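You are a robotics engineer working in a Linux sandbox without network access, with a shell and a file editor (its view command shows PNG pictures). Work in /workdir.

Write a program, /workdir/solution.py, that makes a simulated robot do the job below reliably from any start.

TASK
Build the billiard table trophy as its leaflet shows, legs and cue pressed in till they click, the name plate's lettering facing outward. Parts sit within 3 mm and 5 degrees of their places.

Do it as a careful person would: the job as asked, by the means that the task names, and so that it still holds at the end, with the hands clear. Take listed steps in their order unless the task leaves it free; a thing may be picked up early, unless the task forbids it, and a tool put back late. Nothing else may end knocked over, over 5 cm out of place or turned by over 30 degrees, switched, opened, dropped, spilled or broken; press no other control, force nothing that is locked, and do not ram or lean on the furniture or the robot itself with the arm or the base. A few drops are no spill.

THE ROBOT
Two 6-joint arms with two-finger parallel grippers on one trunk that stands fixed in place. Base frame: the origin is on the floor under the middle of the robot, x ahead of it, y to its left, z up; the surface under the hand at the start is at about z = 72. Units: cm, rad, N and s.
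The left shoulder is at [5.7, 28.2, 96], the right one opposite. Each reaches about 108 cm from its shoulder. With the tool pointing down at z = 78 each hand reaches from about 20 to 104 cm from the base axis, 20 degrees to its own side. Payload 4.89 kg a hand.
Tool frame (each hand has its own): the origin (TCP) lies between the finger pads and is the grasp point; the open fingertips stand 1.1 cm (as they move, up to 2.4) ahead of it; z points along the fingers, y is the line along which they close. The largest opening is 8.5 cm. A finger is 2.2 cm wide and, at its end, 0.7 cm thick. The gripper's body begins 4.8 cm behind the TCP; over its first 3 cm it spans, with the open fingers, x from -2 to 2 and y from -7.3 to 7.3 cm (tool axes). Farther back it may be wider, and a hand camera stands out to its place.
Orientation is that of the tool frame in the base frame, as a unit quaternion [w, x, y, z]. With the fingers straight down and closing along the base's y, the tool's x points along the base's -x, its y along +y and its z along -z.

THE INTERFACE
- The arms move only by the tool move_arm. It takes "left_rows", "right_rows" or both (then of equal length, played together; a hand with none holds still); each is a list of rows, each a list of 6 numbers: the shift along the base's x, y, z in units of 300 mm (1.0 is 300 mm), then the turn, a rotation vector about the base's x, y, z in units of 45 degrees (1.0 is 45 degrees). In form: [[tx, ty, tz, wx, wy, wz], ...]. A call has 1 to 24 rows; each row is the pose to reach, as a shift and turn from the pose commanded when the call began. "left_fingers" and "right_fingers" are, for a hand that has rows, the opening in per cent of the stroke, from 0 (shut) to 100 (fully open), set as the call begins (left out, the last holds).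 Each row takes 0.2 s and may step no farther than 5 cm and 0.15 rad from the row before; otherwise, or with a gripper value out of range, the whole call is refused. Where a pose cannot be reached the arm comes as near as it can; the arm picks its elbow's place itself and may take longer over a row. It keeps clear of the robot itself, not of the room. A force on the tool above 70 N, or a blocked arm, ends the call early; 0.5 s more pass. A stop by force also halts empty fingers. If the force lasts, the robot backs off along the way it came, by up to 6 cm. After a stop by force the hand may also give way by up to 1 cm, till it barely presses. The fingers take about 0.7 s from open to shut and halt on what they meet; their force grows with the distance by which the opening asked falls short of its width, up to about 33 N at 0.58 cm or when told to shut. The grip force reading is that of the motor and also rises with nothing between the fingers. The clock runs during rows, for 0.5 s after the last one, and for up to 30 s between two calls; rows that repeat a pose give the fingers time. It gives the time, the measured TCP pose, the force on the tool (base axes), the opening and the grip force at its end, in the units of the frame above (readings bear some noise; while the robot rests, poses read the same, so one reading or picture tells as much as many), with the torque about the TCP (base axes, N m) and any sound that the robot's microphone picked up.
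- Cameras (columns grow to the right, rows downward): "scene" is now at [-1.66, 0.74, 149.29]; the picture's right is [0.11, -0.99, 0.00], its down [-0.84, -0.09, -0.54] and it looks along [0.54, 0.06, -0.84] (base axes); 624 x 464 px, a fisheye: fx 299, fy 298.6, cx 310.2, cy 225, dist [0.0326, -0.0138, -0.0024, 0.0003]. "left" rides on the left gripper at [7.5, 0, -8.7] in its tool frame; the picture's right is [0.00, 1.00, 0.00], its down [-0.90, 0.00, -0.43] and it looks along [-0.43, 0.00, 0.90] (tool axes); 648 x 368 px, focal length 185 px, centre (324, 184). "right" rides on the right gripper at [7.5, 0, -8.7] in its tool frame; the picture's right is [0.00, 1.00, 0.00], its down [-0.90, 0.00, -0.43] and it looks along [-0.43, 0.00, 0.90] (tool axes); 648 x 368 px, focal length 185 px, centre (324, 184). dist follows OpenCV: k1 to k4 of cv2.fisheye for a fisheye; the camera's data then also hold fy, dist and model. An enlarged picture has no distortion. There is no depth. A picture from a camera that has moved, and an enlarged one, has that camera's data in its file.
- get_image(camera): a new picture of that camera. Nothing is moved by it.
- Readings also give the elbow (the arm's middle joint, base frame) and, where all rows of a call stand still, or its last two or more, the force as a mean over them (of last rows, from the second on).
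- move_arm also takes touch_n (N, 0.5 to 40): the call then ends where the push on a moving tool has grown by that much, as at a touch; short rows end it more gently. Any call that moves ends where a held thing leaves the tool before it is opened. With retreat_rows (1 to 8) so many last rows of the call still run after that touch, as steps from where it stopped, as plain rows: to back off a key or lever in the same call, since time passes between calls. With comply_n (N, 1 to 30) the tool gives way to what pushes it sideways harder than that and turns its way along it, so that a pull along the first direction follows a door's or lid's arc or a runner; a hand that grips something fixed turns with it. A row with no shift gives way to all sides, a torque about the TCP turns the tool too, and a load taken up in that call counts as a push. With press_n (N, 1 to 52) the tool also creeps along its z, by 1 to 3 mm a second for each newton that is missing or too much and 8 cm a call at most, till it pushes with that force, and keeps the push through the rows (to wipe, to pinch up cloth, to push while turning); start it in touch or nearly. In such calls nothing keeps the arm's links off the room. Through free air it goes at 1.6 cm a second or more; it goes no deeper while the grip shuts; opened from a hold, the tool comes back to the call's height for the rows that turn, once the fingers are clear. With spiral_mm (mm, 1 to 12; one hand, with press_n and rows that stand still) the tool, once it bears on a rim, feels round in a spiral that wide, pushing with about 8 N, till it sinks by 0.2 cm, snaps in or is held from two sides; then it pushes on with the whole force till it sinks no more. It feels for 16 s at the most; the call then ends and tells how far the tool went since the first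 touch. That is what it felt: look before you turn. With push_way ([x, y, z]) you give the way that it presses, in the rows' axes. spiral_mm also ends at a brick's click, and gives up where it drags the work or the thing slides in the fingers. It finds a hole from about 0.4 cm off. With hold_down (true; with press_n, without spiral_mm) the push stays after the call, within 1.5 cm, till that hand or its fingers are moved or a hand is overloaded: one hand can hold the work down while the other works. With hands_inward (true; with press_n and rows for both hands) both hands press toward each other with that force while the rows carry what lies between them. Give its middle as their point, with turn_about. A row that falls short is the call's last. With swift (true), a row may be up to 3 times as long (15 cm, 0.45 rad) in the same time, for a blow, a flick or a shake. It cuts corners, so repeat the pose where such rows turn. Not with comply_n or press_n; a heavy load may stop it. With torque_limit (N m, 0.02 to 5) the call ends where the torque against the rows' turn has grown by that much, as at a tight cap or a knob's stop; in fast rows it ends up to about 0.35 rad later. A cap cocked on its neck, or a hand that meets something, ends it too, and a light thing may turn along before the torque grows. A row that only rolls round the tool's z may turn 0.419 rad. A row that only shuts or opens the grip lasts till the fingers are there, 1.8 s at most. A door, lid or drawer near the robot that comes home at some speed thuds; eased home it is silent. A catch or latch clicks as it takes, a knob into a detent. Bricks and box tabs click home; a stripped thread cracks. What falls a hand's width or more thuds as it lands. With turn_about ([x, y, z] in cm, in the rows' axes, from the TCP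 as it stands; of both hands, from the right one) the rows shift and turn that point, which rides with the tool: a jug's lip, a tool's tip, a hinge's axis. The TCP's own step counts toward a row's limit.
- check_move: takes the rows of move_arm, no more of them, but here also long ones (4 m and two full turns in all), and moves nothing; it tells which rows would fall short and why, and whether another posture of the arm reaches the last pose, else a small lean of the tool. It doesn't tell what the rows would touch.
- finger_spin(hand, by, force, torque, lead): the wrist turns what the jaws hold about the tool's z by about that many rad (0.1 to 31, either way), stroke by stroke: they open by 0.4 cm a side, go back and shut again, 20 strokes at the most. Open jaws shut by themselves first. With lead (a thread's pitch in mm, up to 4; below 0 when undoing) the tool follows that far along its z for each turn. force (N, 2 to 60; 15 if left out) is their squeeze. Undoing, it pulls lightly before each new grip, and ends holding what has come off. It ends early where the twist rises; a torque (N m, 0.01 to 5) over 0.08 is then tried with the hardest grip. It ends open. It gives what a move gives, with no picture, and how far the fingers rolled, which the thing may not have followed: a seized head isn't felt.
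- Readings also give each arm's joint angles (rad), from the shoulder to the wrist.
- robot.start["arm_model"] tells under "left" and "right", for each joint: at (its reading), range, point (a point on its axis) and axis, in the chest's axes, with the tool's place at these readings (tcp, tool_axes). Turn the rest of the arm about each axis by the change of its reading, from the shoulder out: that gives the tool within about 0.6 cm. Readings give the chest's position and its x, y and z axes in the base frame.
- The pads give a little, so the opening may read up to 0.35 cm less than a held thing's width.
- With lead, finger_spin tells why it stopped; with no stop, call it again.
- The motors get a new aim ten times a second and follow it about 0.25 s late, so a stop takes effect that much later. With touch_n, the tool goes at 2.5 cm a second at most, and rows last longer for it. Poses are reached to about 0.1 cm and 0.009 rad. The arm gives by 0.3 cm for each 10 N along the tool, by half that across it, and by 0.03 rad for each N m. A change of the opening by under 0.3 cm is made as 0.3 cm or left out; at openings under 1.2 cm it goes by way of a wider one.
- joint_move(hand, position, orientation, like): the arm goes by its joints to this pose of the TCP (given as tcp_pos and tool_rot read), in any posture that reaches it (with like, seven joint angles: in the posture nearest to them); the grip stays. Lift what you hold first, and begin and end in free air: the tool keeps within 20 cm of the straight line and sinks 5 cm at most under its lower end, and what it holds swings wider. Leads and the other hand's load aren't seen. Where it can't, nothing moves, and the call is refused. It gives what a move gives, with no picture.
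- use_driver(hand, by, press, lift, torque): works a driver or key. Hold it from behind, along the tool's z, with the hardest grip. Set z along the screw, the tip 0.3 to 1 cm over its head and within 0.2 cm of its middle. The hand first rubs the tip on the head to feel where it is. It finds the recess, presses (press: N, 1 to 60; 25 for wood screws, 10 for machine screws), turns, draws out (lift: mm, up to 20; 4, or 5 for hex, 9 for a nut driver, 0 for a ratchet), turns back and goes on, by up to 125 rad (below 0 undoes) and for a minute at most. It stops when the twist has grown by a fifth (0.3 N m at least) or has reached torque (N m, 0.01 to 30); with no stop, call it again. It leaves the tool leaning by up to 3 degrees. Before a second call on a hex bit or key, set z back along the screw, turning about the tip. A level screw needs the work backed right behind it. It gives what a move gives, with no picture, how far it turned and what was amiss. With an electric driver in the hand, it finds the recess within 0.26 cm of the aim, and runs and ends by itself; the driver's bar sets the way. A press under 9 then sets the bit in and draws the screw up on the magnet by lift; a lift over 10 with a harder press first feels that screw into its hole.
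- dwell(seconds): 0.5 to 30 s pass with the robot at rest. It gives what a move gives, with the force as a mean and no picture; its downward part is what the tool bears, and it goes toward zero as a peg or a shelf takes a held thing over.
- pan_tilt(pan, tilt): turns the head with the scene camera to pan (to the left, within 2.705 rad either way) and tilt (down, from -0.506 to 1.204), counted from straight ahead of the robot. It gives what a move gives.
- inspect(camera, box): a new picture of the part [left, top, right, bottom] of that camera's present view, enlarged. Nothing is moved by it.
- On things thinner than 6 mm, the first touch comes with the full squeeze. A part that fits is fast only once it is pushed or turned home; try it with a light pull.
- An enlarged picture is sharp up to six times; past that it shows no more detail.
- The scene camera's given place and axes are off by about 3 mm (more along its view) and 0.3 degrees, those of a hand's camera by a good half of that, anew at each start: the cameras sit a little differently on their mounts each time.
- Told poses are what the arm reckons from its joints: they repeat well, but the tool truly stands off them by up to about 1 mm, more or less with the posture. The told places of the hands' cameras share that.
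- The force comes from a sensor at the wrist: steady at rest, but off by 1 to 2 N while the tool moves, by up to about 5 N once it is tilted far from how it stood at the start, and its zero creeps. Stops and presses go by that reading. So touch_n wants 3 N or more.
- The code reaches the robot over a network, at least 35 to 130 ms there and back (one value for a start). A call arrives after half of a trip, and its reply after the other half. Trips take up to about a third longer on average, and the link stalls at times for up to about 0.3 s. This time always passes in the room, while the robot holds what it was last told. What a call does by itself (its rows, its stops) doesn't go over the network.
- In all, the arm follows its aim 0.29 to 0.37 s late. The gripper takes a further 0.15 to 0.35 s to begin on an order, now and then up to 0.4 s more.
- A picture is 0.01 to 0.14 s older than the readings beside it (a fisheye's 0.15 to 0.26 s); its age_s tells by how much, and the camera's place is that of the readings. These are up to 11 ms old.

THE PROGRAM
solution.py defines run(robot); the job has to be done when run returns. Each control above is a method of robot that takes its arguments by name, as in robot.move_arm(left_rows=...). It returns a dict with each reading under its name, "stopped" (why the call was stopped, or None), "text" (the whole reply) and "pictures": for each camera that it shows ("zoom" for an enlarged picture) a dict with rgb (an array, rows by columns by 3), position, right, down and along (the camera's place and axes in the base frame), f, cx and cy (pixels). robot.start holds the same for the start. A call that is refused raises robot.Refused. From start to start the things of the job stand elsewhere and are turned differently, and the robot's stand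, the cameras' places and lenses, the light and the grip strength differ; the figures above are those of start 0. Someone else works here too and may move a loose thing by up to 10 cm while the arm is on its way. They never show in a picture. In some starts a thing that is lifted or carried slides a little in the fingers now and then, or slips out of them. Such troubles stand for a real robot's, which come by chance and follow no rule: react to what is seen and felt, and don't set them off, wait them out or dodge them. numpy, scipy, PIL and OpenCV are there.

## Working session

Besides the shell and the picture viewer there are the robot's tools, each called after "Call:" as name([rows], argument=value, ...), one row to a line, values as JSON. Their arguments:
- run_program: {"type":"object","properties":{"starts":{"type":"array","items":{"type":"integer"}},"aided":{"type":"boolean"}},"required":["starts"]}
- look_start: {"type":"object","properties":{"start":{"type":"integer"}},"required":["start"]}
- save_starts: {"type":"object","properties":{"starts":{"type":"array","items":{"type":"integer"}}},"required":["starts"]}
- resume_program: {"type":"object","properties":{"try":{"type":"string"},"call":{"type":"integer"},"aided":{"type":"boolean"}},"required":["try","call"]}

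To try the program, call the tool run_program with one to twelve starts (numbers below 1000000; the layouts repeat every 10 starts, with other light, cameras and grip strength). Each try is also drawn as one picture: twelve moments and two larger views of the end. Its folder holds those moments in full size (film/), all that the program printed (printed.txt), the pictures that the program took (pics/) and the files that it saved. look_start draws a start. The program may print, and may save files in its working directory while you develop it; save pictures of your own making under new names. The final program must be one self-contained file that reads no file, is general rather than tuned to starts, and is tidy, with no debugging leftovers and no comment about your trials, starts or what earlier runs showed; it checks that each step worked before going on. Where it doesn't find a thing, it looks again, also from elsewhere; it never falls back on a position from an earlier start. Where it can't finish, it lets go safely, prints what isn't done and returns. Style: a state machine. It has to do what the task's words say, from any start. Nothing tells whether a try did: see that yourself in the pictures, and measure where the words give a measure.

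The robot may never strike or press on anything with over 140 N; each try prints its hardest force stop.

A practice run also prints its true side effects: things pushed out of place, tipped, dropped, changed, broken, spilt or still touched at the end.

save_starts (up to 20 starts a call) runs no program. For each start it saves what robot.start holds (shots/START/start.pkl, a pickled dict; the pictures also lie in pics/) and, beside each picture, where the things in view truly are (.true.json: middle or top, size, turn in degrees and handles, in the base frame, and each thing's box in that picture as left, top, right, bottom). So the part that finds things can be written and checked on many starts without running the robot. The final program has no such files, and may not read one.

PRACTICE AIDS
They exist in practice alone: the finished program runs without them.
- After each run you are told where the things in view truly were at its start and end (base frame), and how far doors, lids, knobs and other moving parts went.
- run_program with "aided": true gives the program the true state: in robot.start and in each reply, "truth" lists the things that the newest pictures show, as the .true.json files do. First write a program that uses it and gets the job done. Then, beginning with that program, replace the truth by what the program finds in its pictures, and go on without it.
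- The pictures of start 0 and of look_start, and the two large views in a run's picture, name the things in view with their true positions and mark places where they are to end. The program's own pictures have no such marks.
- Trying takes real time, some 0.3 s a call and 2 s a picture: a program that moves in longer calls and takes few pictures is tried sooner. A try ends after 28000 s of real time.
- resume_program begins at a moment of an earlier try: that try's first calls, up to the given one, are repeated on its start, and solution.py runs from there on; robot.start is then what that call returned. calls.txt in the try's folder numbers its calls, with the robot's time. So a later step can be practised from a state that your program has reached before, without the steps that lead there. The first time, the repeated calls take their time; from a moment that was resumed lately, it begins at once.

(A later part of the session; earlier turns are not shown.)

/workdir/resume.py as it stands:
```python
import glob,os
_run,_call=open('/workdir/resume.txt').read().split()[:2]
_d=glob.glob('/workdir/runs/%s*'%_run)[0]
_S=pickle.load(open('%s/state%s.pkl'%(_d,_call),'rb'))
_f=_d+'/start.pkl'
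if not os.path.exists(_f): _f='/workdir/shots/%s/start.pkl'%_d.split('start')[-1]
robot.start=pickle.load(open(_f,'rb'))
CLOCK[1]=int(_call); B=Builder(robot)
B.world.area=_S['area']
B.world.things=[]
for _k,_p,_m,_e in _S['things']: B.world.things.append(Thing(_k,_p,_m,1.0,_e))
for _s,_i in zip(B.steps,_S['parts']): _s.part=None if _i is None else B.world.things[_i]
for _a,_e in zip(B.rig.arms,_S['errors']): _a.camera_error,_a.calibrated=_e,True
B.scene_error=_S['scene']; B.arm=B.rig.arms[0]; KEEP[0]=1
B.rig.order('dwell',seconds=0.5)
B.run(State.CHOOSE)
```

```bash
cd /workdir; cat src/e_world.py src/f_arm.py
```

```text
# ---------------------------------------------------------------------------- what stands where

UPRIGHT, LYING, ON_ITS_BACK = (0, 0, 0), (0, deg(89), 0), (-np.pi / 2, 0, 0)
STOCK = [
    # kinds that look alike, how many there are, how they lie on the bench, least merit
    (('plinth',), 1, UPRIGHT, 0.35),
    (('holder',), 1, UPRIGHT, 0.35),
    (('leaflet',), 2, UPRIGHT, 0.12),
    (('score board',), 1, UPRIGHT, 0.18),
    (('bar',), 1, UPRIGHT, 0.3),
    (('abacus',), 1, UPRIGHT, 0.2),
    (('middle slate', 'end slate'), 3, UPRIGHT, 0.35),
    (('beam',), 2, UPRIGHT, 0.4),
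    (('long rail',), 2, UPRIGHT, 0.4),
    (('short rail',), 2, UPRIGHT, 0.4),
    (('red bead', 'yellow bead', 'white bead', 'nut'), 9, UPRIGHT, 0.55),
    (('leg',), 4, LYING, 0.4),
    (('white ball',), 1, UPRIGHT, 0.45),
    (('red ball',), 1, UPRIGHT, 0.5),
    (('yellow ball',), 1, UPRIGHT, 0.55),
    (('cue',), 1, LYING, 0.4),
    (('plate',), 1, ON_ITS_BACK, 0.5),
]
IN_HOLDER = {
    'leg': [flat(x, y, 0.6) for x, y in HOLDER_LEG_HOLES],
    'cue': [flat(-5, 11.9, 0.6)],
    'plate': [flat(1.15, 7, 0.4)],
    **{kind: [flat(x, y, HOLDER_TOP + 0.85) for x, y in HOLDER_BALL_HOLES] for kind in BALLS},
}


class World:
    """The things found so far."""

    def __init__(self):
        self.things = []
        self.refuted = []
        self.area = REACHED_AREA

    def named(self, *kinds):
        return [thing for thing in self.things if thing.kind in kinds]

    def but(self, *left_out):
        return [thing for thing in self.things if thing not in left_out]

    def obstacles(self, *left_out):
        """All that is in the way, with the bench and the billiard table at its right."""
        edge = self.area[0, 1] - 1
        fixed = Solids([pose((90, 0, BENCH_Z - 10)), pose((130, edge - 40, BENCH_Z - 1))], [(80, 150, 10), (80, 40, 10)], [BOX] * 2)
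        return fixed + solids_of(self.but(*left_out))

    def sweep(self, eye):
        """Spots that cover the bench; first those with the most that is hidden from the eye."""
        corners, solids = [self.area[0] + 10, (98, 58)], solids_of(self.things)
        points = bench_grid(corners, 2.0).reshape(-1, 3) + Z
        hidden = points[solids.hide(points, eye) & (solids.distances(points).min(0, initial=9) > 0.5)]
        return sorted(bench_grid(corners, 22).reshape(-1, 3), key=lambda spot: -np.sum(np.abs(hidden - spot).max(1) < 11))

    def forget_moved(self, view, things):
        """Drops those of the things that the view does not show where they were."""
        for thing in things:
            found = judged(thing.kind, thing.pose, [view], [0.3, 0.3, 0.1, 0.01, 0.01, 0.02], self.but(thing))
            if found.seen > 0.6 and found.merit < (0.55 if thing.shape.size < 10 else 0.3) * thing.merit:
                note('  gone', thing.kind, thing.pose, found.merit)  # DBG
                self.things.remove(thing)

    def discover(self, view, area, only=None):
        """Adds the missing things that the view shows, in the holder or within the area; gives the doubtful ones."""
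        doubtful = []
        for kinds, count, turn, least in STOCK:
            missing = count - len(self.named(*kinds))
            if missing <= 0 or (only and not set(kinds) & set(only)):
                continue
            found = [judged(kinds[0], holder.pose @ seat, [view], [0.2, 0.2, 0.05, 0.01, 0.01, 0.01], self.things)
                     for holder in self.named('holder') for seat in IN_HOLDER.get(kinds[0], [])]
            found = [thing for thing in found if thing.merit > 0.3]
            for thing in found + search(kinds, turn, view, area, self.things, 4 * missing + 16):
                others = self.but(*self.named('holder')) if thing in found else self.things
                refuted = any(old.kind == thing.kind and np.linalg.norm(old.middle - thing.middle) < 1.5 for old in self.refuted)
                if thing.merit > 0.1 and len(self.named(*kinds)) < count and not overlaps(thing, others):
                    sure = (thing.merit > least or thing in found) and (only or not refuted)
                    (self.things if sure else doubtful).append(thing)
                    if only or not (sure or 'nut' in kinds): note('  found' if sure else '  doubt', thing.kind, thing.pose, thing.merit)  # DBG
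        return doubtful


# ---------------------------------------------------------------------------- the hands and arms

DOWN = pose(turn=(0, np.pi, 0))
STROKE = 8.53
CAMERA = (7.5, 0, -8.7)
STIFFNESS = 33.0        # N for each cm that the arm gives along the tool
UPPER_ARM, FOREARM, ARM_OFFSET, WRIST_SIDE, WRIST_LINK, TOOL_LENGTH = 42.5, 39.2, 13.4, 12.7, 10.0, 24.2


def tip_ahead(width):
    """How far the fingertips stand ahead of the TCP at this opening."""
    return np.sqrt(5.75 ** 2 - (3.7 - (STROKE - width) / 2) ** 2) - 3.3


@lru_cache(maxsize=None)
def hand_shapes(width):
    """Models of the fingers, of the links and body, and of the camera, in the tool's frame."""
    tip, gap = tip_ahead(width), width / 2
    fingers, body, camera = Shape(0.28), Shape(0.7), Shape(0.7)
    for frame in (np.eye(4), flat(0, 0, 0, np.pi)):
        fingers.box(both(1.1), (gap, gap + 0.7), (tip - 3.8, tip), BLACK, frame)
        fingers.box(both(0.75), (gap + 0.7, gap + 1.35), (tip - 3.0, tip - 0.7), BLACK, frame)
        body.box(both(1.0), (gap + 0.6, gap + 2.0), (tip - 3.9, tip - 3.0), BLACK, frame)
        body.box(both(1.4), (gap + 0.6, gap + 3.2), (tip - 5.6, tip - 3.9), BLACK, frame)
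        body.box(both(1.4), (3.0, max(6.3, gap + 3.1)), (-9.0, tip - 5.4), BLACK, frame)
        knuckle = frame @ pose((0, 1.27, -7.7), (-np.arcsin((gap - 0.57) / 5.75), 0, 0))
        body.box(both(1.95), both(0.55), (2.0, 6.3), BLACK, knuckle)
    body.box(both(2.0), both(3.8), (-7.8, -4.8), BLACK).box(both(3.3), both(4.0), (-10.2, -7.8), BLACK)
    body.lathe(0, 0, [(-19, 3.9), (-10.2, 3.9)], BLACK).box((-5.4, -3.5), both(1.8), (-12, -8.2), BLACK)
    camera.box((6.6, 9.8), both(1.4), (-11.4, -8.2), BLACK).box((3.5, 7), both(1.4), (-12.5, -10.5), BLACK)
    return fingers.done(), body.done(), camera.done()


@lru_cache(maxsize=None)
def hand_points(width):
    """Points all over the hand, each with the room that it wants round it."""
    return np.vstack([Shape.rows(shape.points, [room]) for shape, room in zip(hand_shapes(width), (0, 0.25, 0.4))])


def oriented(place, yaw, tilt=(0, 0, 0)):
    """The tool pointing down, turned by yaw and then tilted by a level rotation vector."""
    return pose(place, tilt) @ flat(0, 0, 0, yaw) @ DOWN


def yaw_and_tilt(T):
    axis = np.cross(-Z, T[:3, 2])
    tilt = unit(axis) * np.arctan2(np.linalg.norm(axis), -T[2, 2])
    return yaw_of(pose(turn=-tilt) @ T @ inv(DOWN)), tilt


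def wrapped(angle):
    return (angle + np.pi) % (2 * np.pi) - np.pi


@dataclass
class Posture:
    stretch: float          # from the shoulder to the wrist
    spin: float             # of the last joint
    yaw: float              # of the tool, counted on the way that the last joint can turn
    links: np.ndarray       # balls that cover the wrist and forearm

    @property
    def reached(self):
        return 25 < self.stretch < UPPER_ARM + FOREARM - 0.6 and abs(self.spin) < 2.97


class Interrupted(Exception):
    """A move did not go as planned: the arm met something, or its part left the fingers."""


class Rig:
    """The robot, its newest readings and a count of the snaps that it has heard."""

    def __init__(self, robot):
        self.robot, self.reading = robot, robot.start
        self.arms = [Arm(self, 'left', 1), Arm(self, 'right', -1)]
        self.bench = bench_colour(robot.start['pictures']['scene']['rgb'])
        self.snaps = 0
        self.mover = self.arms[0]           # the arm that was moved last

    def order(self, control, **arguments):
        if CLOCK[1] > 1400: raise SystemError('too many calls')  # DBG
        self.reading = getattr(self.robot, control)(**arguments)
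        self.snaps += 'snap' in self.reading.get('heard', '')
        CLOCK[:] = self.reading['time_s'], CLOCK[1] + 1  # DBG
        if self.reading.get('heard'): note('    HEARD', self.reading['heard'])  # DBG
        if self.reading['stopped'] and 'as much as was asked' not in self.reading['stopped']: note('    STOP', self.reading['stopped'][:110])  # DBG
        return self.reading

    def enlarged(self, camera, box):
        CLOCK[1] += 1  # DBG
        return self.robot.inspect(camera=camera, box=[int(edge) for edge in box])['pictures']['zoom']


class Arm:
    def __init__(self, rig, name, side):
        self.rig, self.name, self.side = rig, name, side
        self.shoulder = np.add(rig.reading['chest position'], rig.robot.start['arm_model'][name]['point'][0])
        self.parked = oriented((40, 62 * side, 112), 0)
        picture = rig.robot.start['pictures'][name]
        self.first_view = View(picture, bench_colour(picture['rgb']))
        self.mount = inv(self.pose) @ self.first_view.told
        self.camera_error = np.eye(4)
        self.calibrated = False
        self.loaded = False                 # it is meant to hold a part
        self.last_hold = None               # where it was last known to do so

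    def reading(self, name):
        return self.rig.reading[f'{self.name}_{name}']

    @property
    def pose(self):
        return pose(self.reading('tcp_pos'), Rotation.from_quat(self.reading('tool_rot'), scalar_first=True).as_rotvec())

    @property
    def width(self):
        return float(np.clip(self.reading('gripper_width'), 0, STROKE))

    @property
    def holding(self):
        return self.width > 0.2 and self.reading('grasp_force') > 8

    def posture(self, T):
        along = T[:3, 2]
        centre = T[:3, 3] - TOOL_LENGTH * along
        x, y, _ = centre - self.shoulder
        heading = np.arctan2(y, x) + self.side * np.arcsin(ARM_OFFSET / max(np.hypot(x, y), ARM_OFFSET))
        across = np.array([-np.sin(heading), np.cos(heading), 0])
        link = unit(np.cross(along, across))
        bend = centre - WRIST_LINK * link
        wrist = bend + WRIST_SIDE * self.side * across
        stretch, out = np.linalg.norm(wrist - self.shoulder), unit(wrist - self.shoulder)
        part = (stretch ** 2 + UPPER_ARM ** 2 - FOREARM ** 2) / (2 * stretch)
        elbow = self.shoulder + part * out + np.sqrt(max(UPPER_ARM ** 2 - part ** 2, 0)) * np.cross(out, across)
        spin = np.arctan2(np.cross(link, T[:3, 0]) @ along, -link @ T[:3, 0])
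        balls = np.vstack([centre + 5 * along, centre, (centre + bend) / 2, bend, (bend + wrist) / 2, np.linspace(wrist, elbow, 7)])
        return Posture(stretch, spin, heading + spin + wrapped(yaw_and_tilt(T)[0] - heading - spin), Shape.rows(balls, [6.5]))

    def between(self, A, B, step, turn_step=0.13):
        """Poses on the straight way from A (left out) to B."""
        yaws = np.array([self.posture(T).yaw for T in (A, B)])
        tilts = np.array([yaw_and_tilt(T)[1] for T in (A, B)])
        turn = abs(yaws[1] - yaws[0]) + np.linalg.norm(tilts[1] - tilts[0])
        count = max(1, int(np.ceil(max(np.linalg.norm(B[:3, 3] - A[:3, 3]) / step, turn / turn_step))))
        shares = np.column_stack([np.linspace(1, 0, count + 1), np.linspace(0, 1, count + 1)])[1:]
        return [oriented(share @ [A[:3, 3], B[:3, 3]], share @ yaws, share @ tilts) for share in shares]

    def play(self, poses, width=None, **options):
        """Goes through the poses, one to a row; gives the reason for a stop, if there was one."""
        self.rig.mover = self
        while poses:
            start = self.pose
            shifts = np.array([T[:3, 3] - start[:3, 3] for T in poses[:24]])
            turns = np.array([turn_of(T @ inv(start)) for T in poses[:24]])
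            count = 1 + np.argmax(np.append(np.linalg.norm(np.diff(turns, axis=0), axis=1) > 0.146, True))
            order, poses = {f'{self.name}_rows': np.hstack([shifts / 30, turns / deg(45)])[:count].tolist()}, poses[count:]
            if width is not None:
                order[f'{self.name}_fingers'] = float(np.clip(100 * width / STROKE, 0, 100))
            stop = self.rig.order('move_arm', **order, **options)['stopped']
            if self.loaded and (not self.holding or 'left the tool' in (stop or '')):
                self.last_hold = start
                raise Interrupted('it moved in the fingers')
            if stop:
                return stop
            width = None
        return None

    def move(self, *corners, width=None, step=3.5):
        """Goes through free air."""
        poses = []
        for A, B in zip((self.pose,) + corners, corners):
            poses += self.between(A, B, step) + [B]
        if self.play(poses, width):
            raise Interrupted('the arm was stopped on its way')

    def settle(self, target):
        """Takes out what the joints' friction has left of a move."""
        for _ in range(3):
            distance, angle = gap_between(self.pose, target)
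            if distance + 4 * angle < 0.06 or self.play(self.between(self.pose, target, distance / 2 + 1e-6, 1)[:1] * 2):
                break

    def feel(self, target, force=4.0, step=0.2):
        """Goes straight toward the target, but only till something is touched."""
        return self.play(self.between(self.pose, target, step, 0.03), touch_n=force)

    def push(self, force):
        """Pushes down ever harder, till something snaps or the force is there, and eases off again."""
        snaps, zero = self.rig.snaps, self.reading('ft_force')[2]
        for _ in range(10):
            missing = force - self.reading('ft_force')[2] + zero
            note('    push', self.pose[2, 3], force - missing, self.width)  # DBG
            deeper = raised(self.pose, -min(missing / STIFFNESS, 0.5))
            if self.rig.snaps > snaps or missing < 2 or self.play(self.between(self.pose, deeper, 0.1) + [deeper]):
                break
        self.move(raised(self.pose, (self.reading('ft_force')[2] - zero) / STIFFNESS), step=0.3)
        return self.rig.snaps > snaps

    def grip(self, width=None):
        """Sets the fingers with the arm at rest; with no width, it just takes new readings."""
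        self.play([self.pose], width)

    def look(self, points, margin=1.0, tiles=1):
        """A view from the hand's camera that just holds these points, made of tiles x tiles enlarged pictures."""
        first = self.first_view
        seen = carry(inv(self.pose @ self.mount), points)
        depth = np.maximum(seen[:, 2:], 3)
        pixels = first.centre + first.focal * seen[:, :2] / depth
        spans = np.clip([pixels - first.focal * margin / depth, pixels + first.focal * margin / depth], 0, first.size)
        low, high = spans.min((0, 1)), spans.max((0, 1))
        size = first.size * max(1 / 6, *((high - low) / first.size))
        corner = np.clip((low + high - size) / 2, 0, first.size - size)
        corners = [corner + size * cell / tiles for cell in product(range(tiles), repeat=2)]
        pictures = [self.rig.enlarged(self.name, [*np.floor(c), *np.minimum(np.ceil(c + size / tiles) + 1, first.size)]) for c in corners]
        fingers, body, _ = hand_shapes(round(self.width, 1))
        hand = fingers.solids + body.solids
        hand = Solids(self.pose @ hand.poses, hand.halves + 0.08, hand.kinds)
        return View(merged(pictures, pictures[0]['f']) if tiles > 1 else pictures[0], first.bench, self.camera_error, hand)
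```

```bash
cd /workdir; cat src/g_plan.py src/h_steps.py
```

```text
# ---------------------------------------------------------------------------- grips and paths

TWO_WAYS = ('beam', 'middle slate')


@dataclass
class Hold:
    """Where the pads meet a part, in the part's frame."""
    point: tuple
    axis: np.ndarray
    width: float
    depth: float = 1.2          # how far at most the fingertips go past the point
    cost: float = 0.0
    leeway: float = 0.0         # how far beside the pads' middle the point may lie


@dataclass
class Pick:
    """A pose in which the hand can close on a part, and the part's pose in the hand then.

    With a stroke, the fingers are shut and push the part along that way instead.
    """
    arm: Arm
    thing: Thing
    tool: np.ndarray
    opening: float
    width: float
    held: np.ndarray
    cost: float
    stroke: np.ndarray = None

    def backed(self, distance):
        """The tool's pose so far back on the way in: upward, but keeping the part between the fingers."""
        closing = self.tool[:3, 1]
        return shifted(self.tool, distance * unit(Z - closing * closing[2]))


@dataclass
class Place:
    """The pose at which the hand lets go of a part: drop above the part's goal."""
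    goal: np.ndarray
    drop: float
    cost: float
    held: np.ndarray            # the part's pose in the hand that this was planned for

    def tool(self, held, height=0.0):
        return raised(self.goal, height) @ inv(held)


def holds(thing):
    kind, shape = thing.kind, thing.shape
    up = thing.pose[2, :3]
    round_about = [flat(0, 0, 0, yaw)[:3, 0] @ thing.pose[:3, :3] for yaw in np.arange(12) * deg(15)]
    if kind in BALLS:
        return [Hold((0, 0, 0), axis, 2.2, 0.55, leeway=0.4) for axis in round_about]
    if kind in TURNED:
        stands = up[2] > 0.7
        axes = [unit(axis * [1, 1, 0]) for axis in round_about] if stands else [unit(np.cross(Z, up))]
        if kind == 'cue':
            return [Hold((0, 0, 9.0), axis, 0.95, 1.3) if stands else Hold((0, 0, 5.3), axis, 1.12) for axis in axes]
        others = [] if stands else [Hold((0, 0, 3.4), axes[0], 2.27, 1.0, 1.5), Hold((0, 0, 3.1), Z, 6.2, 0.8, 2.5, 0.45)]
        return [Hold((0, 0, 4.35), axis, 2.27, 1.0) for axis in axes] + others
    if kind == 'plate':
        return [Hold((0, 0, 2.9), X, 8.0, 1.0)]
    width, centre = shape.high - shape.low, shape.middle
    if 'slate' in kind:
        return [Hold((0, y, 0.6), X, width[0], cost=0.5 * abs(y)) for y in (0, -1.5, 1.5)]
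    return [Hold((x, centre[1], 0.9), Y, width[1], cost=0.5 * abs(x)) for x in np.arange(-2, 3) * width[0] / 9]


def hand_balls(arm, tool, width, posture=None):
    points = hand_points(round(width, 1))
    return np.vstack([np.column_stack([carry(tool, points[:, :3]), points[:, 3]]), (posture or arm.posture(tool)).links])


def released(width):
    """The opening at which the fingers are clear of a part this wide."""
    return min(width + 0.5, STROKE)


def strain(posture):
    return 0.5 * max(0, posture.stretch - 76) + 3 * max(0, abs(posture.spin) - 2.6)


def tightness(room):
    return 5 * max(0.0, 0.6 - room)


def grips(thing):
    """Ways to close on the part: cost, pose of the tool, opening, width and the part's pose in the hand."""
    floor, found = thing.points[:, 2].min(), []
    lies = thing.kind in TURNED + ('plate',) and thing.pose[2, 2] < 0.7
    levels = {'middle slate': [(0.42, 0)], 'end slate': [(0.22, 0)], 'plate': [(0.05, 0)], 'cue': [(0.12, 0)]}.get(
        thing.kind, [(0.22, 0)] if thing.kind in BALLS + TURNED else [(0.25, 0), (0.75, 1.5)])
    for hold in holds(thing):
        point, axis = carry(thing.pose, hold.point), thing.pose[:3, :3] @ hold.axis
        if abs(axis[2]) > 0.5:
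            continue
        tip = tip_ahead(hold.width)
        raising = lies and not hold.leeway
        tilts = (0, 30, 38, 45, 52, 60) if raising else (0,) if thing.kind == 'cue' else (0, 12, 24, 36, 48)
        sideways = [(0, 0, 0)]          # lean toward a finger, shift along the pads, cost
        if hold.leeway:
            sideways += [(0, shift, 1.0) for shift in both(hold.leeway)]
        elif hold.width < 2.5 and (lies or thing.kind not in TURNED):
            sideways += [(lean, 0, 2.5) for lean in both(9)]
        for closing in (axis, -axis):
            straight = np.eye(4)
            straight[:3, 2] = unit(closing * closing[2] - Z)
            straight[:3, 0], straight[:3, 1], straight[:3, 3] = np.cross(closing, straight[:3, 2]), closing, point
            for tilt in sorted({sign * tilt for tilt in tilts for sign in (-1, 1)}):
                for (lean, shift, side_cost), (level, level_cost) in product(sideways, levels):
                    pad = pose((0.7 * np.sin(deg(tilt)) + shift, 0, hold.depth - tip))
                    tool = straight @ pose(turn=(0, deg(tilt), 0)) @ pose(turn=(deg(lean), 0, 0)) @ pad
                    corners = [(x, y, tip) for x in both(1.1) for y in both(hold.width / 2 + 1.0)]
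                    back = pose((0, 0, min(0, (floor + level - carry(tool, corners)[:, 2].min()) / tool[2, 2])))
                    if hold.leeway and (abs(pad[0, 3]) > 0.65 or hold.depth + back[2, 3] < 0.25):
                        continue
                    held = inv(straight @ pose(turn=(0, deg(tilt), 0)) @ pad @ back) @ thing.pose
                    cost = hold.cost + side_cost + level_cost + 0.04 * abs(abs(tilt) - 45 * raising)
                    cost += 3 * (thing.kind == 'leg' and abs(unit(carry(inv(held), CAMERA) - thing.shape.middle)[2]) > 0.89)
                    for play, play_cost in ((0.9, 0), (0.45, 0.8)):
                        found.append((cost + play_cost, tool @ back, min(hold.width + play, STROKE), hold.width, held))
    return sorted(found, key=lambda grip: grip[0])


def variants(kind, goal, held):
    """The poses of the part that all count as the goal."""
    if kind in BALLS:
        ways = product(yaw_of(goal) + np.arange(8) * deg(45), deg([0, -20, 20]), (0, -0.25, 0.25))
        tools = [oriented(goal[:3, 3], yaw) @ pose((0, beside, 0), (0, tilt, 0)) for yaw, tilt, beside in ways]
        return [tool @ pose(turn=turn_of(held)) for tool in tools]
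    turns = np.arange(24) * deg(15) if kind in TURNED else (0, np.pi) if kind in TWO_WAYS else (0,)
    return [goal @ flat(0, 0, 0, turn) for turn in turns]


def best_place(arm, kind, held, width, goals, obstacles):
    """The best way to set the held part down at one of the goals, or None."""
    options = []
    for goal in goals:
        for variant in variants(kind, goal, held):
            tool = variant @ inv(held)
            if -tool[2, 2] > np.cos(deg(62)) and abs(tool[2, 1]) < 0.2:
                postures = [arm.posture(raised(tool, height)) for height in (0, 5)]
                if all(posture.reached for posture in postures):
                    cost = max(map(strain, postures)) + 0.15 * abs(postures[0].spin) + 1.5 * (1 + tool[2, 2])
                    options.append((cost + np.linalg.norm(variant[:3, 3] - goal[:3, 3]), variant, tool))
    best, opening = None, released(width)
    for cost, variant, tool in sorted(options, key=lambda option: option[0]):
        if best and best.cost <= cost:
            break
        for drop in (0.25, 0.4, 0.55, 0.7) if kind in BALLS else (0, 0.2, 0.4, 0.6) if 'slate' in kind else (0,):
            room = obstacles.clearance(hand_balls(arm, raised(tool, drop), opening))
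            if room > 0.1:
                beside = obstacles.only(obstacles.bounds[1][:, 2] > hand_balls(arm, raised(tool, drop), width)[:, 2].min())
                room = min(beside.clearance(hand_balls(arm, raised(tool, drop + rise), opening)) for rise in (0, 2, 4))
                points = carry(raised(variant, 2.0), SHAPES[kind].points[::8])
                unseen = obstacles.near(variant[:3, 3], 12).hide(points, carry(raised(tool, 2.0), CAMERA)).mean()
                total = cost + 2 * drop + tightness(room) + 6 * unseen
                if room > 0.1 and (best is None or total < best.cost):
                    best = Place(variant, drop, total, held)
                break
    return best


def covered(thing, others):
    """Whether one of the others lies on the thing."""
    solids = solids_of(others)
    solids = solids.only(solids.bounds[1][:, 2] > thing.points[:, 2].min() + 0.35)
    return thing.kind not in IN_HOLDER and solids.clearance(Shape.rows(thing.points + 0.9 * Z, [0])) < -0.25


def best_pick(arms, thing, goals, obstacles, limit=np.inf):
    """The best way to take the part so that it can be set down at one of the goals, or None."""
    least = (0.03 if thing.exact else -0.2) + 0.12 * max(0, thing.misses - 1)
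    beside = obstacles.only(obstacles.bounds[1][:, 2] > thing.points[:, 2].min() + 0.35)
    best, places = None, {}
    for cost, tool, opening, width, held in grips(thing):
        for arm in arms:
            pick = Pick(arm, thing, tool, opening, width, held, cost + 0.02 * abs(tool[1, 3] - 25 * arm.side))
            if pick.cost >= limit:
                continue
            way = [pick.backed(distance) for distance in (0, 2, 4.5)]
            postures = [arm.posture(T) for T in way]
            pick.cost += max(map(strain, postures))
            if pick.cost >= limit or not all(posture.reached for posture in postures):
                continue
            hand = hand_balls(arm, tool, opening, postures[0])
            if obstacles.clearance(hand, 0.5) < least:
                continue
            blocking = beside.only(beside.bounds[1][:, 2] > hand[:, 2].min())
            room = min(blocking.clearance(hand_balls(arm, T, opening, posture), 0.6) for T, posture in zip(way, postures))
            pick.cost += tightness(room)
            if room < least or pick.cost >= limit:
                continue
            key = (arm, width, *held_key(thing.kind, held))
            if key not in places:
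                places[key] = best_place(arm, thing.kind, held, width, goals, obstacles)
            if places[key] and pick.cost + places[key].cost < limit:
                pick.cost += places[key].cost
                best, limit = pick, pick.cost
    return best


def strokes(arms, thing, beside, area):
    """For each way in which the part can be pushed: its yaw, and for each cm of it how hemmed in the part is there."""
    def hemmed(shift):
        middle = thing.middle + shift
        above = np.array([(*middle + height * Z, radius) for height, radius in ((7, 5.5), (13, 8))])
        stretch = min(arm.posture(oriented(middle + 2 * Z, 0)).stretch for arm in arms)
        return 0.3 * max(0, stretch - 77) - beside.clearance(above, 3.0)

    walls = [yaw_of(T) for T in beside.near(thing.middle, thing.shape.size + 2).poses] + list(deg([0, 30, 60]))
    for yaw in np.add.outer(np.unique(np.round(np.mod(walls, np.pi / 2), 2)), np.arange(4) * np.pi / 2).ravel():
        rooms, costs = [], []
        for shift in np.arange(17)[:, None] * flat(0, 0, 0, yaw)[:3, 0]:
            rooms.append(beside.clearance(Shape.rows(thing.points + shift, [0]), 3.0))
            if rooms[-1] < min(rooms[0], 0) - 0.15 or np.any(((thing.points + shift)[:, :2] < area[0] + 4) & (shift[:2] < 0)):
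                break
            costs.append(hemmed(shift) - rooms[-1] + 0.1 * len(costs))
        yield yaw, np.array(costs) - costs[0]


def best_nudge(arms, thing, obstacles, area):
    """The best way to push a hemmed-in part along to where there is room round it, or None."""
    floor, fingers, best = thing.points[:, 2].min(), hand_shapes(0.0)[0].points, None
    beside = obstacles.only(obstacles.bounds[1][:, 2] > floor + 0.35)
    ways = sorted(strokes(arms, thing, beside, area), key=lambda way: way[1].min())
    for (yaw, costs), tilt, spin, arm in product(ways, (0, -20, 20, -38, 38), np.arange(8) * deg(45), arms):
        if costs.min() + 0.02 * abs(tilt) >= (best.cost if best else -0.2):
            continue
        way = flat(0, 0, 0, yaw)[:3, 0]
        tool = oriented(thing.middle, yaw + spin) @ pose(turn=(0, deg(tilt), 0)) @ pose(-tip_ahead(0.0) * Z)
        tool = raised(tool, floor + 0.3 - carry(tool, fingers)[:, 2].min())
        if not arm.posture(tool).reached:
            continue
        while thing.solids.clearance(Shape.rows(carry(tool, fingers), [0])) < 0.35:
            tool = shifted(tool, -0.3 * way)
        path = [raised(tool, 5), raised(tool, 2.5)] + [shifted(tool, length * way) for length in range(costs.argmin() + 1)]
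        free = list(takewhile(lambda T: arm.posture(T).reached and beside.clearance(hand_balls(arm, T, 0.0), 0.3) > 0.15, path))
        if len(free) > 4:
            length = 2 + costs[2:len(free) - 2].argmin()
            cost = costs[length] + 0.02 * abs(tilt) + 0.3 * abs(np.sin(2 * spin))
            if cost < (best.cost if best else -0.2):
                best = Pick(arm, thing, tool, 0.0, 0.0, np.eye(4), cost, (length + 0.3) * way)
    return best


def held_key(kind, held):
    """What tells one way of holding from another, leaving out turns that the part does not show."""
    return np.round(held[:3, 3:] if kind in BALLS else held[:3, 2:] if kind in TURNED else held[:3], 1).ravel()


def within_reach(arm, T):
    """The pose, drawn toward the shoulder as far as is needed."""
    for _ in range(40):
        if arm.posture(T).stretch < UPPER_ARM + FOREARM - 1.5:
            break
        T = shifted(T, unit((arm.shoulder - T[:3, 3]) * [1, 1, 0]))
    return T


def route(arm, start, goal, width, load, obstacles):
    """Corners of a low, free path for the hand and its load (balls in the tool's frame), and what room it lacks."""
    def room(T):
        posture = arm.posture(T)
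        balls = np.vstack([hand_balls(arm, T, width, posture), np.column_stack([carry(T, load[:, :3]), load[:, 3]])])
        return min(obstacles.clearance(balls), (balls[:, 2] - balls[:, 3]).min() - BENCH_Z - 2.4) if posture.stretch < UPPER_ARM + FOREARM - 0.4 else -9

    def lack(corners, worst):
        most = 0.0
        for A, B in zip([start] + corners, corners):
            for T in arm.between(A, B, 2.0, 0.2):
                wanted = min([1.8] + [free - 0.15 + 0.25 * np.dot(gap_between(T, end), [1, 8]) for end, free in ends])
                most = max(most, wanted - room(T))
                if most >= worst:
                    return most
        return most

    ends = [(start, room(start)), (goal, room(goal))]
    low, best = min(start[2, 3], goal[2, 3]), ([goal], np.inf)
    for rise, pull in sorted(product(range(0, 33, 3), (0, 10, 22)), key=lambda way: way[0] + 0.8 * way[1]):
        up, over = (within_reach(arm, raised(T, low + rise - T[2, 3])) if T[2, 3] < low + rise - 0.5 else None for T in (start, goal))
        corners = [up, over, goal]
        if pull:
            way = arm.between(start if up is None else up, goal if over is None else over, 2.0)
            corners.insert(1, shifted(way[len(way) // 2], -pull * X))
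        corners = [corner for corner in corners if corner is not None]
        lacking = lack(corners, best[1])
        if lacking < best[1]:
            best = corners, lacking
        if lacking <= 0:
            break
    return best


# ---------------------------------------------------------------------------- the leaflet

@dataclass(eq=False)
class Step:
    """One part of the trophy: its place on the plinth, and how far above that it starts to engage."""
    name: str
    kind: str
    seat: np.ndarray
    entry: float
    marks: tuple = ((0, 0, 0),)     # points of the part that must meet the work
    play: float = 0.15              # how far beside its place the part still finds its way in
    part: Thing = None
    home: bool = False              # it has clicked, or was felt to be all the way down
    failures: int = 0
    states: int = 0                 # how many the machine has gone through for it

    def misfit(self, T, goal):
        """How far the marks of a part at this pose are from their places."""
        return carry(T, self.marks) - carry(goal, self.marks)


@lru_cache(maxsize=1)
def assembly(*steps):
    """The model of the plinth with these steps done."""
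    shape = Shape().add(SHAPES['plinth'], np.eye(4))
    for step in steps:
        if step.kind not in BALLS:
            shape.add(SHAPES[step.kind], step.seat)
    shape.tag = len(steps) - 1  # DBG
    return shape.done()


def leaflet_steps():
    middle, beam_level, slate_level, rail_level = 1.4, 6.6, 8.2, 9.1
    steps = [Step(f'{depth} {side} leg', 'leg', flat(x, y, 1.4), 1.2)
             for (x, y), (depth, side) in zip(LEG_HOLES, product(('rear', 'front'), ('left', 'right')))]
    steps += [Step(f'{name} beam', 'beam', flat(0, y, beam_level), 1.0, ((-6.6, 0, 0), (6.6, 0, 0)))
              for name, y in (('rear', 5.8), ('front', -3.0))]
    steps += [Step(f'{name} slate', 'end slate', flat(x, middle, slate_level, yaw), 2.2, ((2.2, -4.4, 0), (2.2, 4.4, 0)))
              for name, x, yaw in (('left', -6, np.pi), ('right', 6, 0))]
    steps += [Step('middle slate', 'middle slate', flat(0, middle, slate_level), 0.9, ((0, -4.4, 0), (0, 4.4, 0)))]
    steps += [Step(f'{name} rail', 'short rail', flat(x, middle, rail_level, yaw), 1.3, ((-4.4, 0, 0), (4.4, 0, 0)))
              for name, x, yaw in (('left', -8.2, -np.pi / 2), ('right', 8.2, np.pi / 2))]
    steps += [Step(f'{name} rail', 'long rail', flat(0, y, rail_level, yaw), 0.7, ((-8.2, 0, 0.7), (8.2, 0, 0.7)))
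              for name, y, yaw in (('rear', 5.8, np.pi), ('front', -3.0, 0))]
    steps += [Step(kind, kind, flat(x, y, rail_level + 0.85), 0.9) for kind, x, y in zip(BALLS, (-5, 0, 5), (2.8, middle, 0))]
    steps += [Step('cue', 'cue', flat(*CUE_HOLE, 1.4), 1.2)]
    return steps + [Step('name plate', 'plate', flat(0, SLOT_Y, 1.2), 1.4, ((-3, 0, 0), (3, 0, 0)), 0.045)]
```

```bash
cd /workdir; sed -n 1,290p src/i_build.py
```

```text
# ---------------------------------------------------------------------------- the job

class State(Enum):
    SURVEY = auto()         # find the things with the head's camera
    CALIBRATE = auto()      # measure how the hands' cameras sit
    CHOOSE = auto()         # plan the next part's grip, or clear the way for it
    SEARCH = auto()         # look for a missing part with a hand's camera
    APPROACH = auto()       # measure the part from close by
    NUDGE = auto()          # push a hemmed-in part to where it can be gripped
    GRASP = auto()
    CARRY = auto()
    ALIGN = auto()          # measure the held part against the work
    INSERT = auto()
    RELEASE = auto()
    PRESS = auto()
    CHECK = auto()          # measure the part in its place
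    SET_ASIDE = auto()      # lay the held part on a spare place
    RECOVER = auto()        # after a slip or a knock
    REVIEW = auto()         # look over the whole trophy
    DONE = auto()


HEAD_AIM = (0.08, 0.82)
SURVEY_TILES = [(90, 60, 470, 440)] + [(u, v, u + 124, v + 124) for v in (240, 128) for u in (126, 354, 240)]
MOST_FAILURES, MOST_STATES = 14, 160        # for one part
GRIP_STORIES = [
    # how far a held part may have moved along and about the tool's axes, and how much that is favoured
    ([0.05, 0.1, 0.05, 0.015, 0.008, 0.015], 1.15),
    ([0.5, 0.1, 0.5, 0.015, 0.01, 0.015], 1.07),
    ([0.7, 0.1, 0.7, 0.03, 0.15, 0.03], 1.0),
]
TRIES = [(0, 0), (0, 0), (1, 0), (-1, 0), (2, 0), (-2, 0), (0, 1), (0, -1), (3, 0), (-3, 0)]


def change_between(A, B):
    """How far two poses differ, as the shift of a point some way out."""
    return np.dot(gap_between(A, B), [1, 8])


class Builder:
    """The state machine: each state is a method that does its work and names the next state."""

    def __init__(self, robot):
        self.rig, self.world, self.steps = Rig(robot), World(), leaflet_steps()
        self.scene_error = np.eye(4)
        self.scene = self.arm = self.part = self.pick = self.place = None
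        self.spots = []                     # where to look for a missing part
        self.aside = False                  # the part is taken only to get it out of the way
        self.tries = 0

    def run(self, state=State.SURVEY):
        while state is not State.DONE and (self.step or self.steps[-1]).states < MOST_STATES:
            (self.step or self.steps[-1]).states += 1
            note('==', state.name, self.step.name if self.step and state is State.CHOOSE else '')  # DBG
            if state is State.CHOOSE and self.plinth.exact: pickle.dump(dict(area=self.world.area, things=[(t.kind, t.pose, t.merit, t.exact) for t in self.world.things], parts=[self.world.things.index(s.part) if s.part else None for s in self.steps], errors=[a.camera_error for a in self.rig.arms], scene=self.scene_error, bench=self.rig.bench, views=[a.first_view.bench for a in self.rig.arms]), open('state%d.pkl' % CLOCK[1], 'wb'))  # DBG
            try:
                state = getattr(self, state.name.lower())()
            except (Interrupted, self.rig.robot.Refused) as trouble:
                state = self.failed(trouble, State.RECOVER)
        self.finish()

    # ---- what is known

    @property
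    def step(self):
        return next((step for step in self.steps if step.part is None), None)

    @property
    def plinth(self):
        return self.world.named('plinth')[0]

    @property
    def work(self):
        return self.world.named('plinth') + [step.part for step in self.steps if step.part]

    @property
    def goal(self):
        return self.plinth.pose @ self.step.seat

    def loose(self, *kinds):
        kinds = kinds or {step.kind for step in self.steps}
        return [thing for thing in self.world.named(*kinds) if thing not in self.work]

    def failed(self, why, state):
        """Counts a failure, and names the state that deals with it, or the way out after too many."""
        step = self.step or self.steps[-1]
        print(f'{step.name}: {why}')
        note('!!', why)  # DBG
        step.failures += 1
        if step.failures <= MOST_FAILURES:
            return state
        loaded = self.arm is not None and self.arm.loaded and self.arm.holding
        return State.SET_ASIDE if loaded and step.failures <= MOST_FAILURES + 2 else State.DONE

    def missed(self, thing, why):
        """Strikes out a thing that is not where it should be, and has it searched for round there."""
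        self.world.things.remove(thing)
        self.spots = [thing.middle]
        return self.failed(why, State.SEARCH)

    # ---- measuring

    def move_work(self, T):
        if self.place:
            self.place.goal = T @ inv(self.plinth.pose) @ self.place.goal
        self.plinth.pose = T
        for step in self.steps:
            if step.part:
                step.part.pose = T @ step.seat

    def measure_work(self, views):
        shape = assembly(*[step for step in self.steps if step.part])
        guess = flat(*self.plinth.pose[:2, 3], BENCH_Z, yaw_of(self.plinth.pose))
        for slack in (0.3, 1.5):
            sigma = [slack, slack, 0.08, 0.003, 0.003, slack / 20]
            fit = fit_shape(shape, guess, views, sigma, solids_of(self.world.but(*self.work)))
            note('  work q', fit.quality, 'moved', (inv(self.plinth.pose) @ fit.pose))  # DBG
            if fit.quality > 0.6:
                self.move_work(fit.pose)
                return True
        return False

    def measure_loose(self, thing, views, tilted=True):
        """Measures a thing from close by: as lying where it was found or, if that fits badly, as raised or tilted."""
        others, swing = self.world.but(thing), 1.2 / thing.shape.size
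        fits = [judged(thing.kind, thing.pose, views, [slack, slack, 0.06, 0.004, 0.004, slack * swing], others) for slack in (0.15, 0.5)]
        found = max(fits, key=lambda fit: fit.merit)
        if tilted:
            free = judged(thing.kind, found.pose, views, [0.4, 0.4, 0.35, 0.06, 0.06, 0.5 * swing], others)
            note('  near', thing.kind, found.pose, 'merit', found.merit, 'moved', found.middle - thing.middle, 'free', free.merit, free.middle - found.middle)  # DBG
            found = free if free.merit > 1.1 * found.merit else found
        if found.merit > 0.35:
            thing.pose, thing.exact = found.pose, True
        return found.merit > 0.35

    def still_there(self):
        """Whether the part between the open fingers lies as it did when the grip was planned."""
        part = self.part
        found = judged(part.kind, part.pose, [self.arm.look(part.points, 1.5)], [0.2, 0.2, 0.1, 0.02, 0.02, 0.02], self.world.but(part))
        note('  there', found.merit, found.seen, found.middle - part.middle)  # DBG
        return found.merit > 0.3 and np.linalg.norm(found.middle - part.middle) < 0.5

    def measure_held(self):
        """Brings the held part's pose in the hand up to date; gives the view if it showed the part."""
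        arm, part, others = self.arm, self.part, self.world.but(self.part)
        part.pose = arm.pose @ self.pick.held
        frame = arm.pose @ pose((0, 0, tip_ahead(arm.width) - 0.6))
        view = arm.look(part.points, 1.5)
        fits = [judged(part.kind, part.pose, [view], sigma, others, frame) for sigma, _ in GRIP_STORIES]
        found = fits[np.argmax([fit.merit * favour for fit, (_, favour) in zip(fits, GRIP_STORIES)])]
        note('  held', fits.index(found), np.array([f.merit for f in fits]), inv(frame) @ found.pose @ inv(part.pose) @ frame)  # DBG
        if found.merit < 0.55:
            wide = arm.look(part.points, 4.5)
            swings = [0] if part.kind in BALLS else deg(np.arange(-56, 57, 14))
            guesses = [frame @ pose(turn=(0, swing, 0)) @ inv(frame) @ part.pose for swing in swings]
            fits = [judged(part.kind, guess, [wide], [0.8, 0.15, 0.8, 0.07, 0.1, 0.07], others, frame) for guess in guesses]
            best = max(fits, key=lambda fit: fit.merit * (not overlaps(fit, others)))
            note('  wide', np.array([f.merit for f in fits]), inv(frame) @ best.pose @ inv(part.pose) @ frame)  # DBG
            if best.merit > 1.2 * found.merit and change_between(best.pose, found.pose) > 0.5:
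                view = arm.look(best.points, 1.5)
                found = judged(part.kind, best.pose, [view], [0.3, 0.1, 0.3, 0.03, 0.05, 0.03], others, frame)
                note('  held again', found.merit, inv(frame) @ found.pose @ inv(part.pose) @ frame)  # DBG
        if found.merit < 0.35:
            arm.grip()
            return None
        part.pose, self.pick.held = found.pose, inv(arm.pose) @ found.pose
        return view

    def gauge(self):
        """Measures the held part and, from the same place, the work."""
        view = self.measure_held()
        return view is not None and self.measure_work([self.arm.look(np.vstack([self.part.points, self.plinth.points]), 0.5), view])

    # ---- ways through the air

    def travel(self, arm, goal, width=None):
        """Takes the hand to the goal, the other one having made room."""
        for other in self.rig.arms:
            if other is not arm and gap_between(other.pose, other.parked)[0] > 2:
                self.follow(other, other.parked)
        self.follow(arm, goal, width)

    def follow(self, arm, goal, width=None):
        points = carry(self.pick.held, self.part.shape.points[::3]) if arm.loaded else np.zeros((0, 3))
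        load = np.column_stack([points, 0.12 * np.linalg.norm(points, axis=1)])
        obstacles = self.world.obstacles(self.part if arm.loaded else None)
        corners, lack = route(arm, arm.pose, goal, max(arm.width, width or 0), load, obstacles)
        if lack > 0.5: note('  route', len(corners), 'top', max(c[2, 3] for c in corners), 'lack', lack, goal)  # DBG
        arm.move(*corners, width=width, step=3.5 if not arm.loaded else 1.5 if self.part.kind in BALLS else 2.5)

    def lookout(self, arm, tool, width):
        """The tool's pose, raised till the hand is well clear."""
        obstacles = self.world.obstacles()
        for height in range(25):
            T = within_reach(arm, raised(tool, height))
            if obstacles.clearance(hand_balls(arm, T, width)) > 1.2:
                break
        return T

    def view_from_above(self, arm, spot, height, spin=0, tilt=0):
        """Takes the open hand to where its camera looks down on the spot."""
        yaw = deg(spin) - arm.posture(oriented(spot, 0)).spin
        tool = oriented(spot, yaw) @ pose(turn=(0, deg(tilt), 0)) @ pose((-2, 0, -height))
        self.travel(arm, self.lookout(arm, tool, STROKE), STROKE)

    def let_go(self):
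        """Opens the fingers just enough, and draws them up clear of the part."""
        arm, part = self.arm, self.part
        arm.loaded = part.exact = False
        arm.grip(released(arm.width))
        arm.move(raised(arm.pose, max(4.5, part.points[:, 2].max() - arm.pose[2, 3] + 3.5)), step=0.6)

    # ---- planning

    def cheapest(self, parts, goals, arms=None, *left_out):
        """The best pick of any of the parts, for the goals or, with none given, for a spare place."""
        best = None
        for part in parts:
            if not covered(part, self.world.but(part, *self.work, *left_out)):
                best = best_pick(arms or self.rig.arms, part, goals or self.spare_places(part),
                                 self.world.obstacles(part, *left_out), best.cost if best else np.inf) or best
        return best

    def clearing(self, parts):
        """A pick that frees one of the parts or its place: of a loose thing in the way, or of the part itself."""
        for part in parts:
            points = np.vstack([part.points, Thing(part.kind, self.goal).points])
            others = [other for other in self.loose() if other is not part and other.kind not in ('cue', 'plate')]
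            for other in sorted(others, key=lambda other: other.solids.distances(points).min())[:4]:
                pick = self.cheapest([part], [self.goal], None, other) and self.cheapest([other], None)
                if pick:
                    return pick
        return self.cheapest(parts, None) or next(filter(None, map(self.nudging, parts)), None)

    def nudging(self, part, arms=None):
        return None if part.kind in BALLS else best_nudge(arms or self.rig.arms, part, self.world.obstacles(part), self.world.area)

    def spare_places(self, thing):
        """Poses in which the thing can wait: a ball in a hole of the holder, all else on a free part of the bench."""
        others = solids_of(self.world.but(thing, *self.world.named('holder')))
        seats = [holder.pose @ seat for holder in self.world.named('holder') for seat in IN_HOLDER[BALLS[0]]]
        seats = [seat for seat in seats if thing.kind in BALLS and others.distances(seat[None, :3, 3]).min() > 2.5]
        places = bench_grid([self.world.area[0] + 12, (80, 45)], 4.0).reshape(-1, 3)
        room = solids_of(self.world.but(thing)).distances(places + Z).min(0)
        fitness = np.minimum(room, thing.shape.size + 7) - 0.04 * np.linalg.norm(places - thing.middle, axis=1)
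        rest = resting(thing.kind, LYING if thing.kind in TURNED else UPRIGHT)
        return seats or [flat(*places[fitness.argmax()], yaw) @ rest for yaw in np.arange(8) * deg(45)]

    def aim(self, height):
        """The tool's pose that has the part so far above its place, or beside it after a failed try."""
        tool = self.place.tool(self.pick.held, height)
        across = unit(tool[:3, 1] * [1, 1, 0])
        return shifted(tool, self.step.play * np.dot(TRIES[self.tries], [np.cross(Z, across), across]))

    def height_left(self):
        """How far the held part is above where it is let go."""
        return self.step.misfit(self.arm.pose @ self.pick.held, self.place.goal)[:, 2].max() - self.place.drop

    # ---- the states

    def survey(self):
        for arm in self.rig.arms:
            if self.world.things:
                self.follow(arm, arm.parked)
            else:
                arm.move(raised(arm.pose, arm.parked[2, 3] - arm.pose[2, 3]), arm.parked)
        self.rig.order('pan_tilt', pan=HEAD_AIM[0], tilt=HEAD_AIM[1])
        self.rig.order('dwell', seconds=0.5)
        tiles = [self.rig.enlarged('scene', box) for box in SURVEY_TILES]
        self.scene = View(merged(tiles, 1400), self.rig.bench, self.scene_error)
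        if not self.world.things:
            self.world.area = bench_area(self.scene)
        self.world.forget_moved(self.scene, self.world.but(*self.work))
        known = list(self.world.things)  # DBG
        doubtful = self.world.discover(self.scene, self.world.area)
        note('  ', ' '.join('%s(%.0f %.0f %.0f)%.0f' % (t.kind[:2] + t.kind[-1], *t.middle, 100 * t.merit) for t in self.world.but(*known)))  # DBG
        KEEP[0] = 1  # DBG
        self.spots = [thing.middle for thing in doubtful if self.step and thing.kind == self.step.kind][:4]
        self.spots += self.world.sweep(self.scene.eye)
        if not self.world.named('plinth'):
            return self.failed('the plinth is not to be seen', State.SURVEY)
        return State.CHOOSE if all(arm.calibrated for arm in self.rig.arms) else State.CALIBRATE

    def calibrate(self):
        before = self.plinth.middle
        for arm in self.rig.arms:
            views, fits = [], []
            for height, spin, tilt in ((13, -110, 0), (11, 0, 0), (9, 0, -25), (13, 110, 0)):
                self.view_from_above(arm, self.plinth.middle, height, spin, tilt)
                view = arm.look(self.plinth.points)
```

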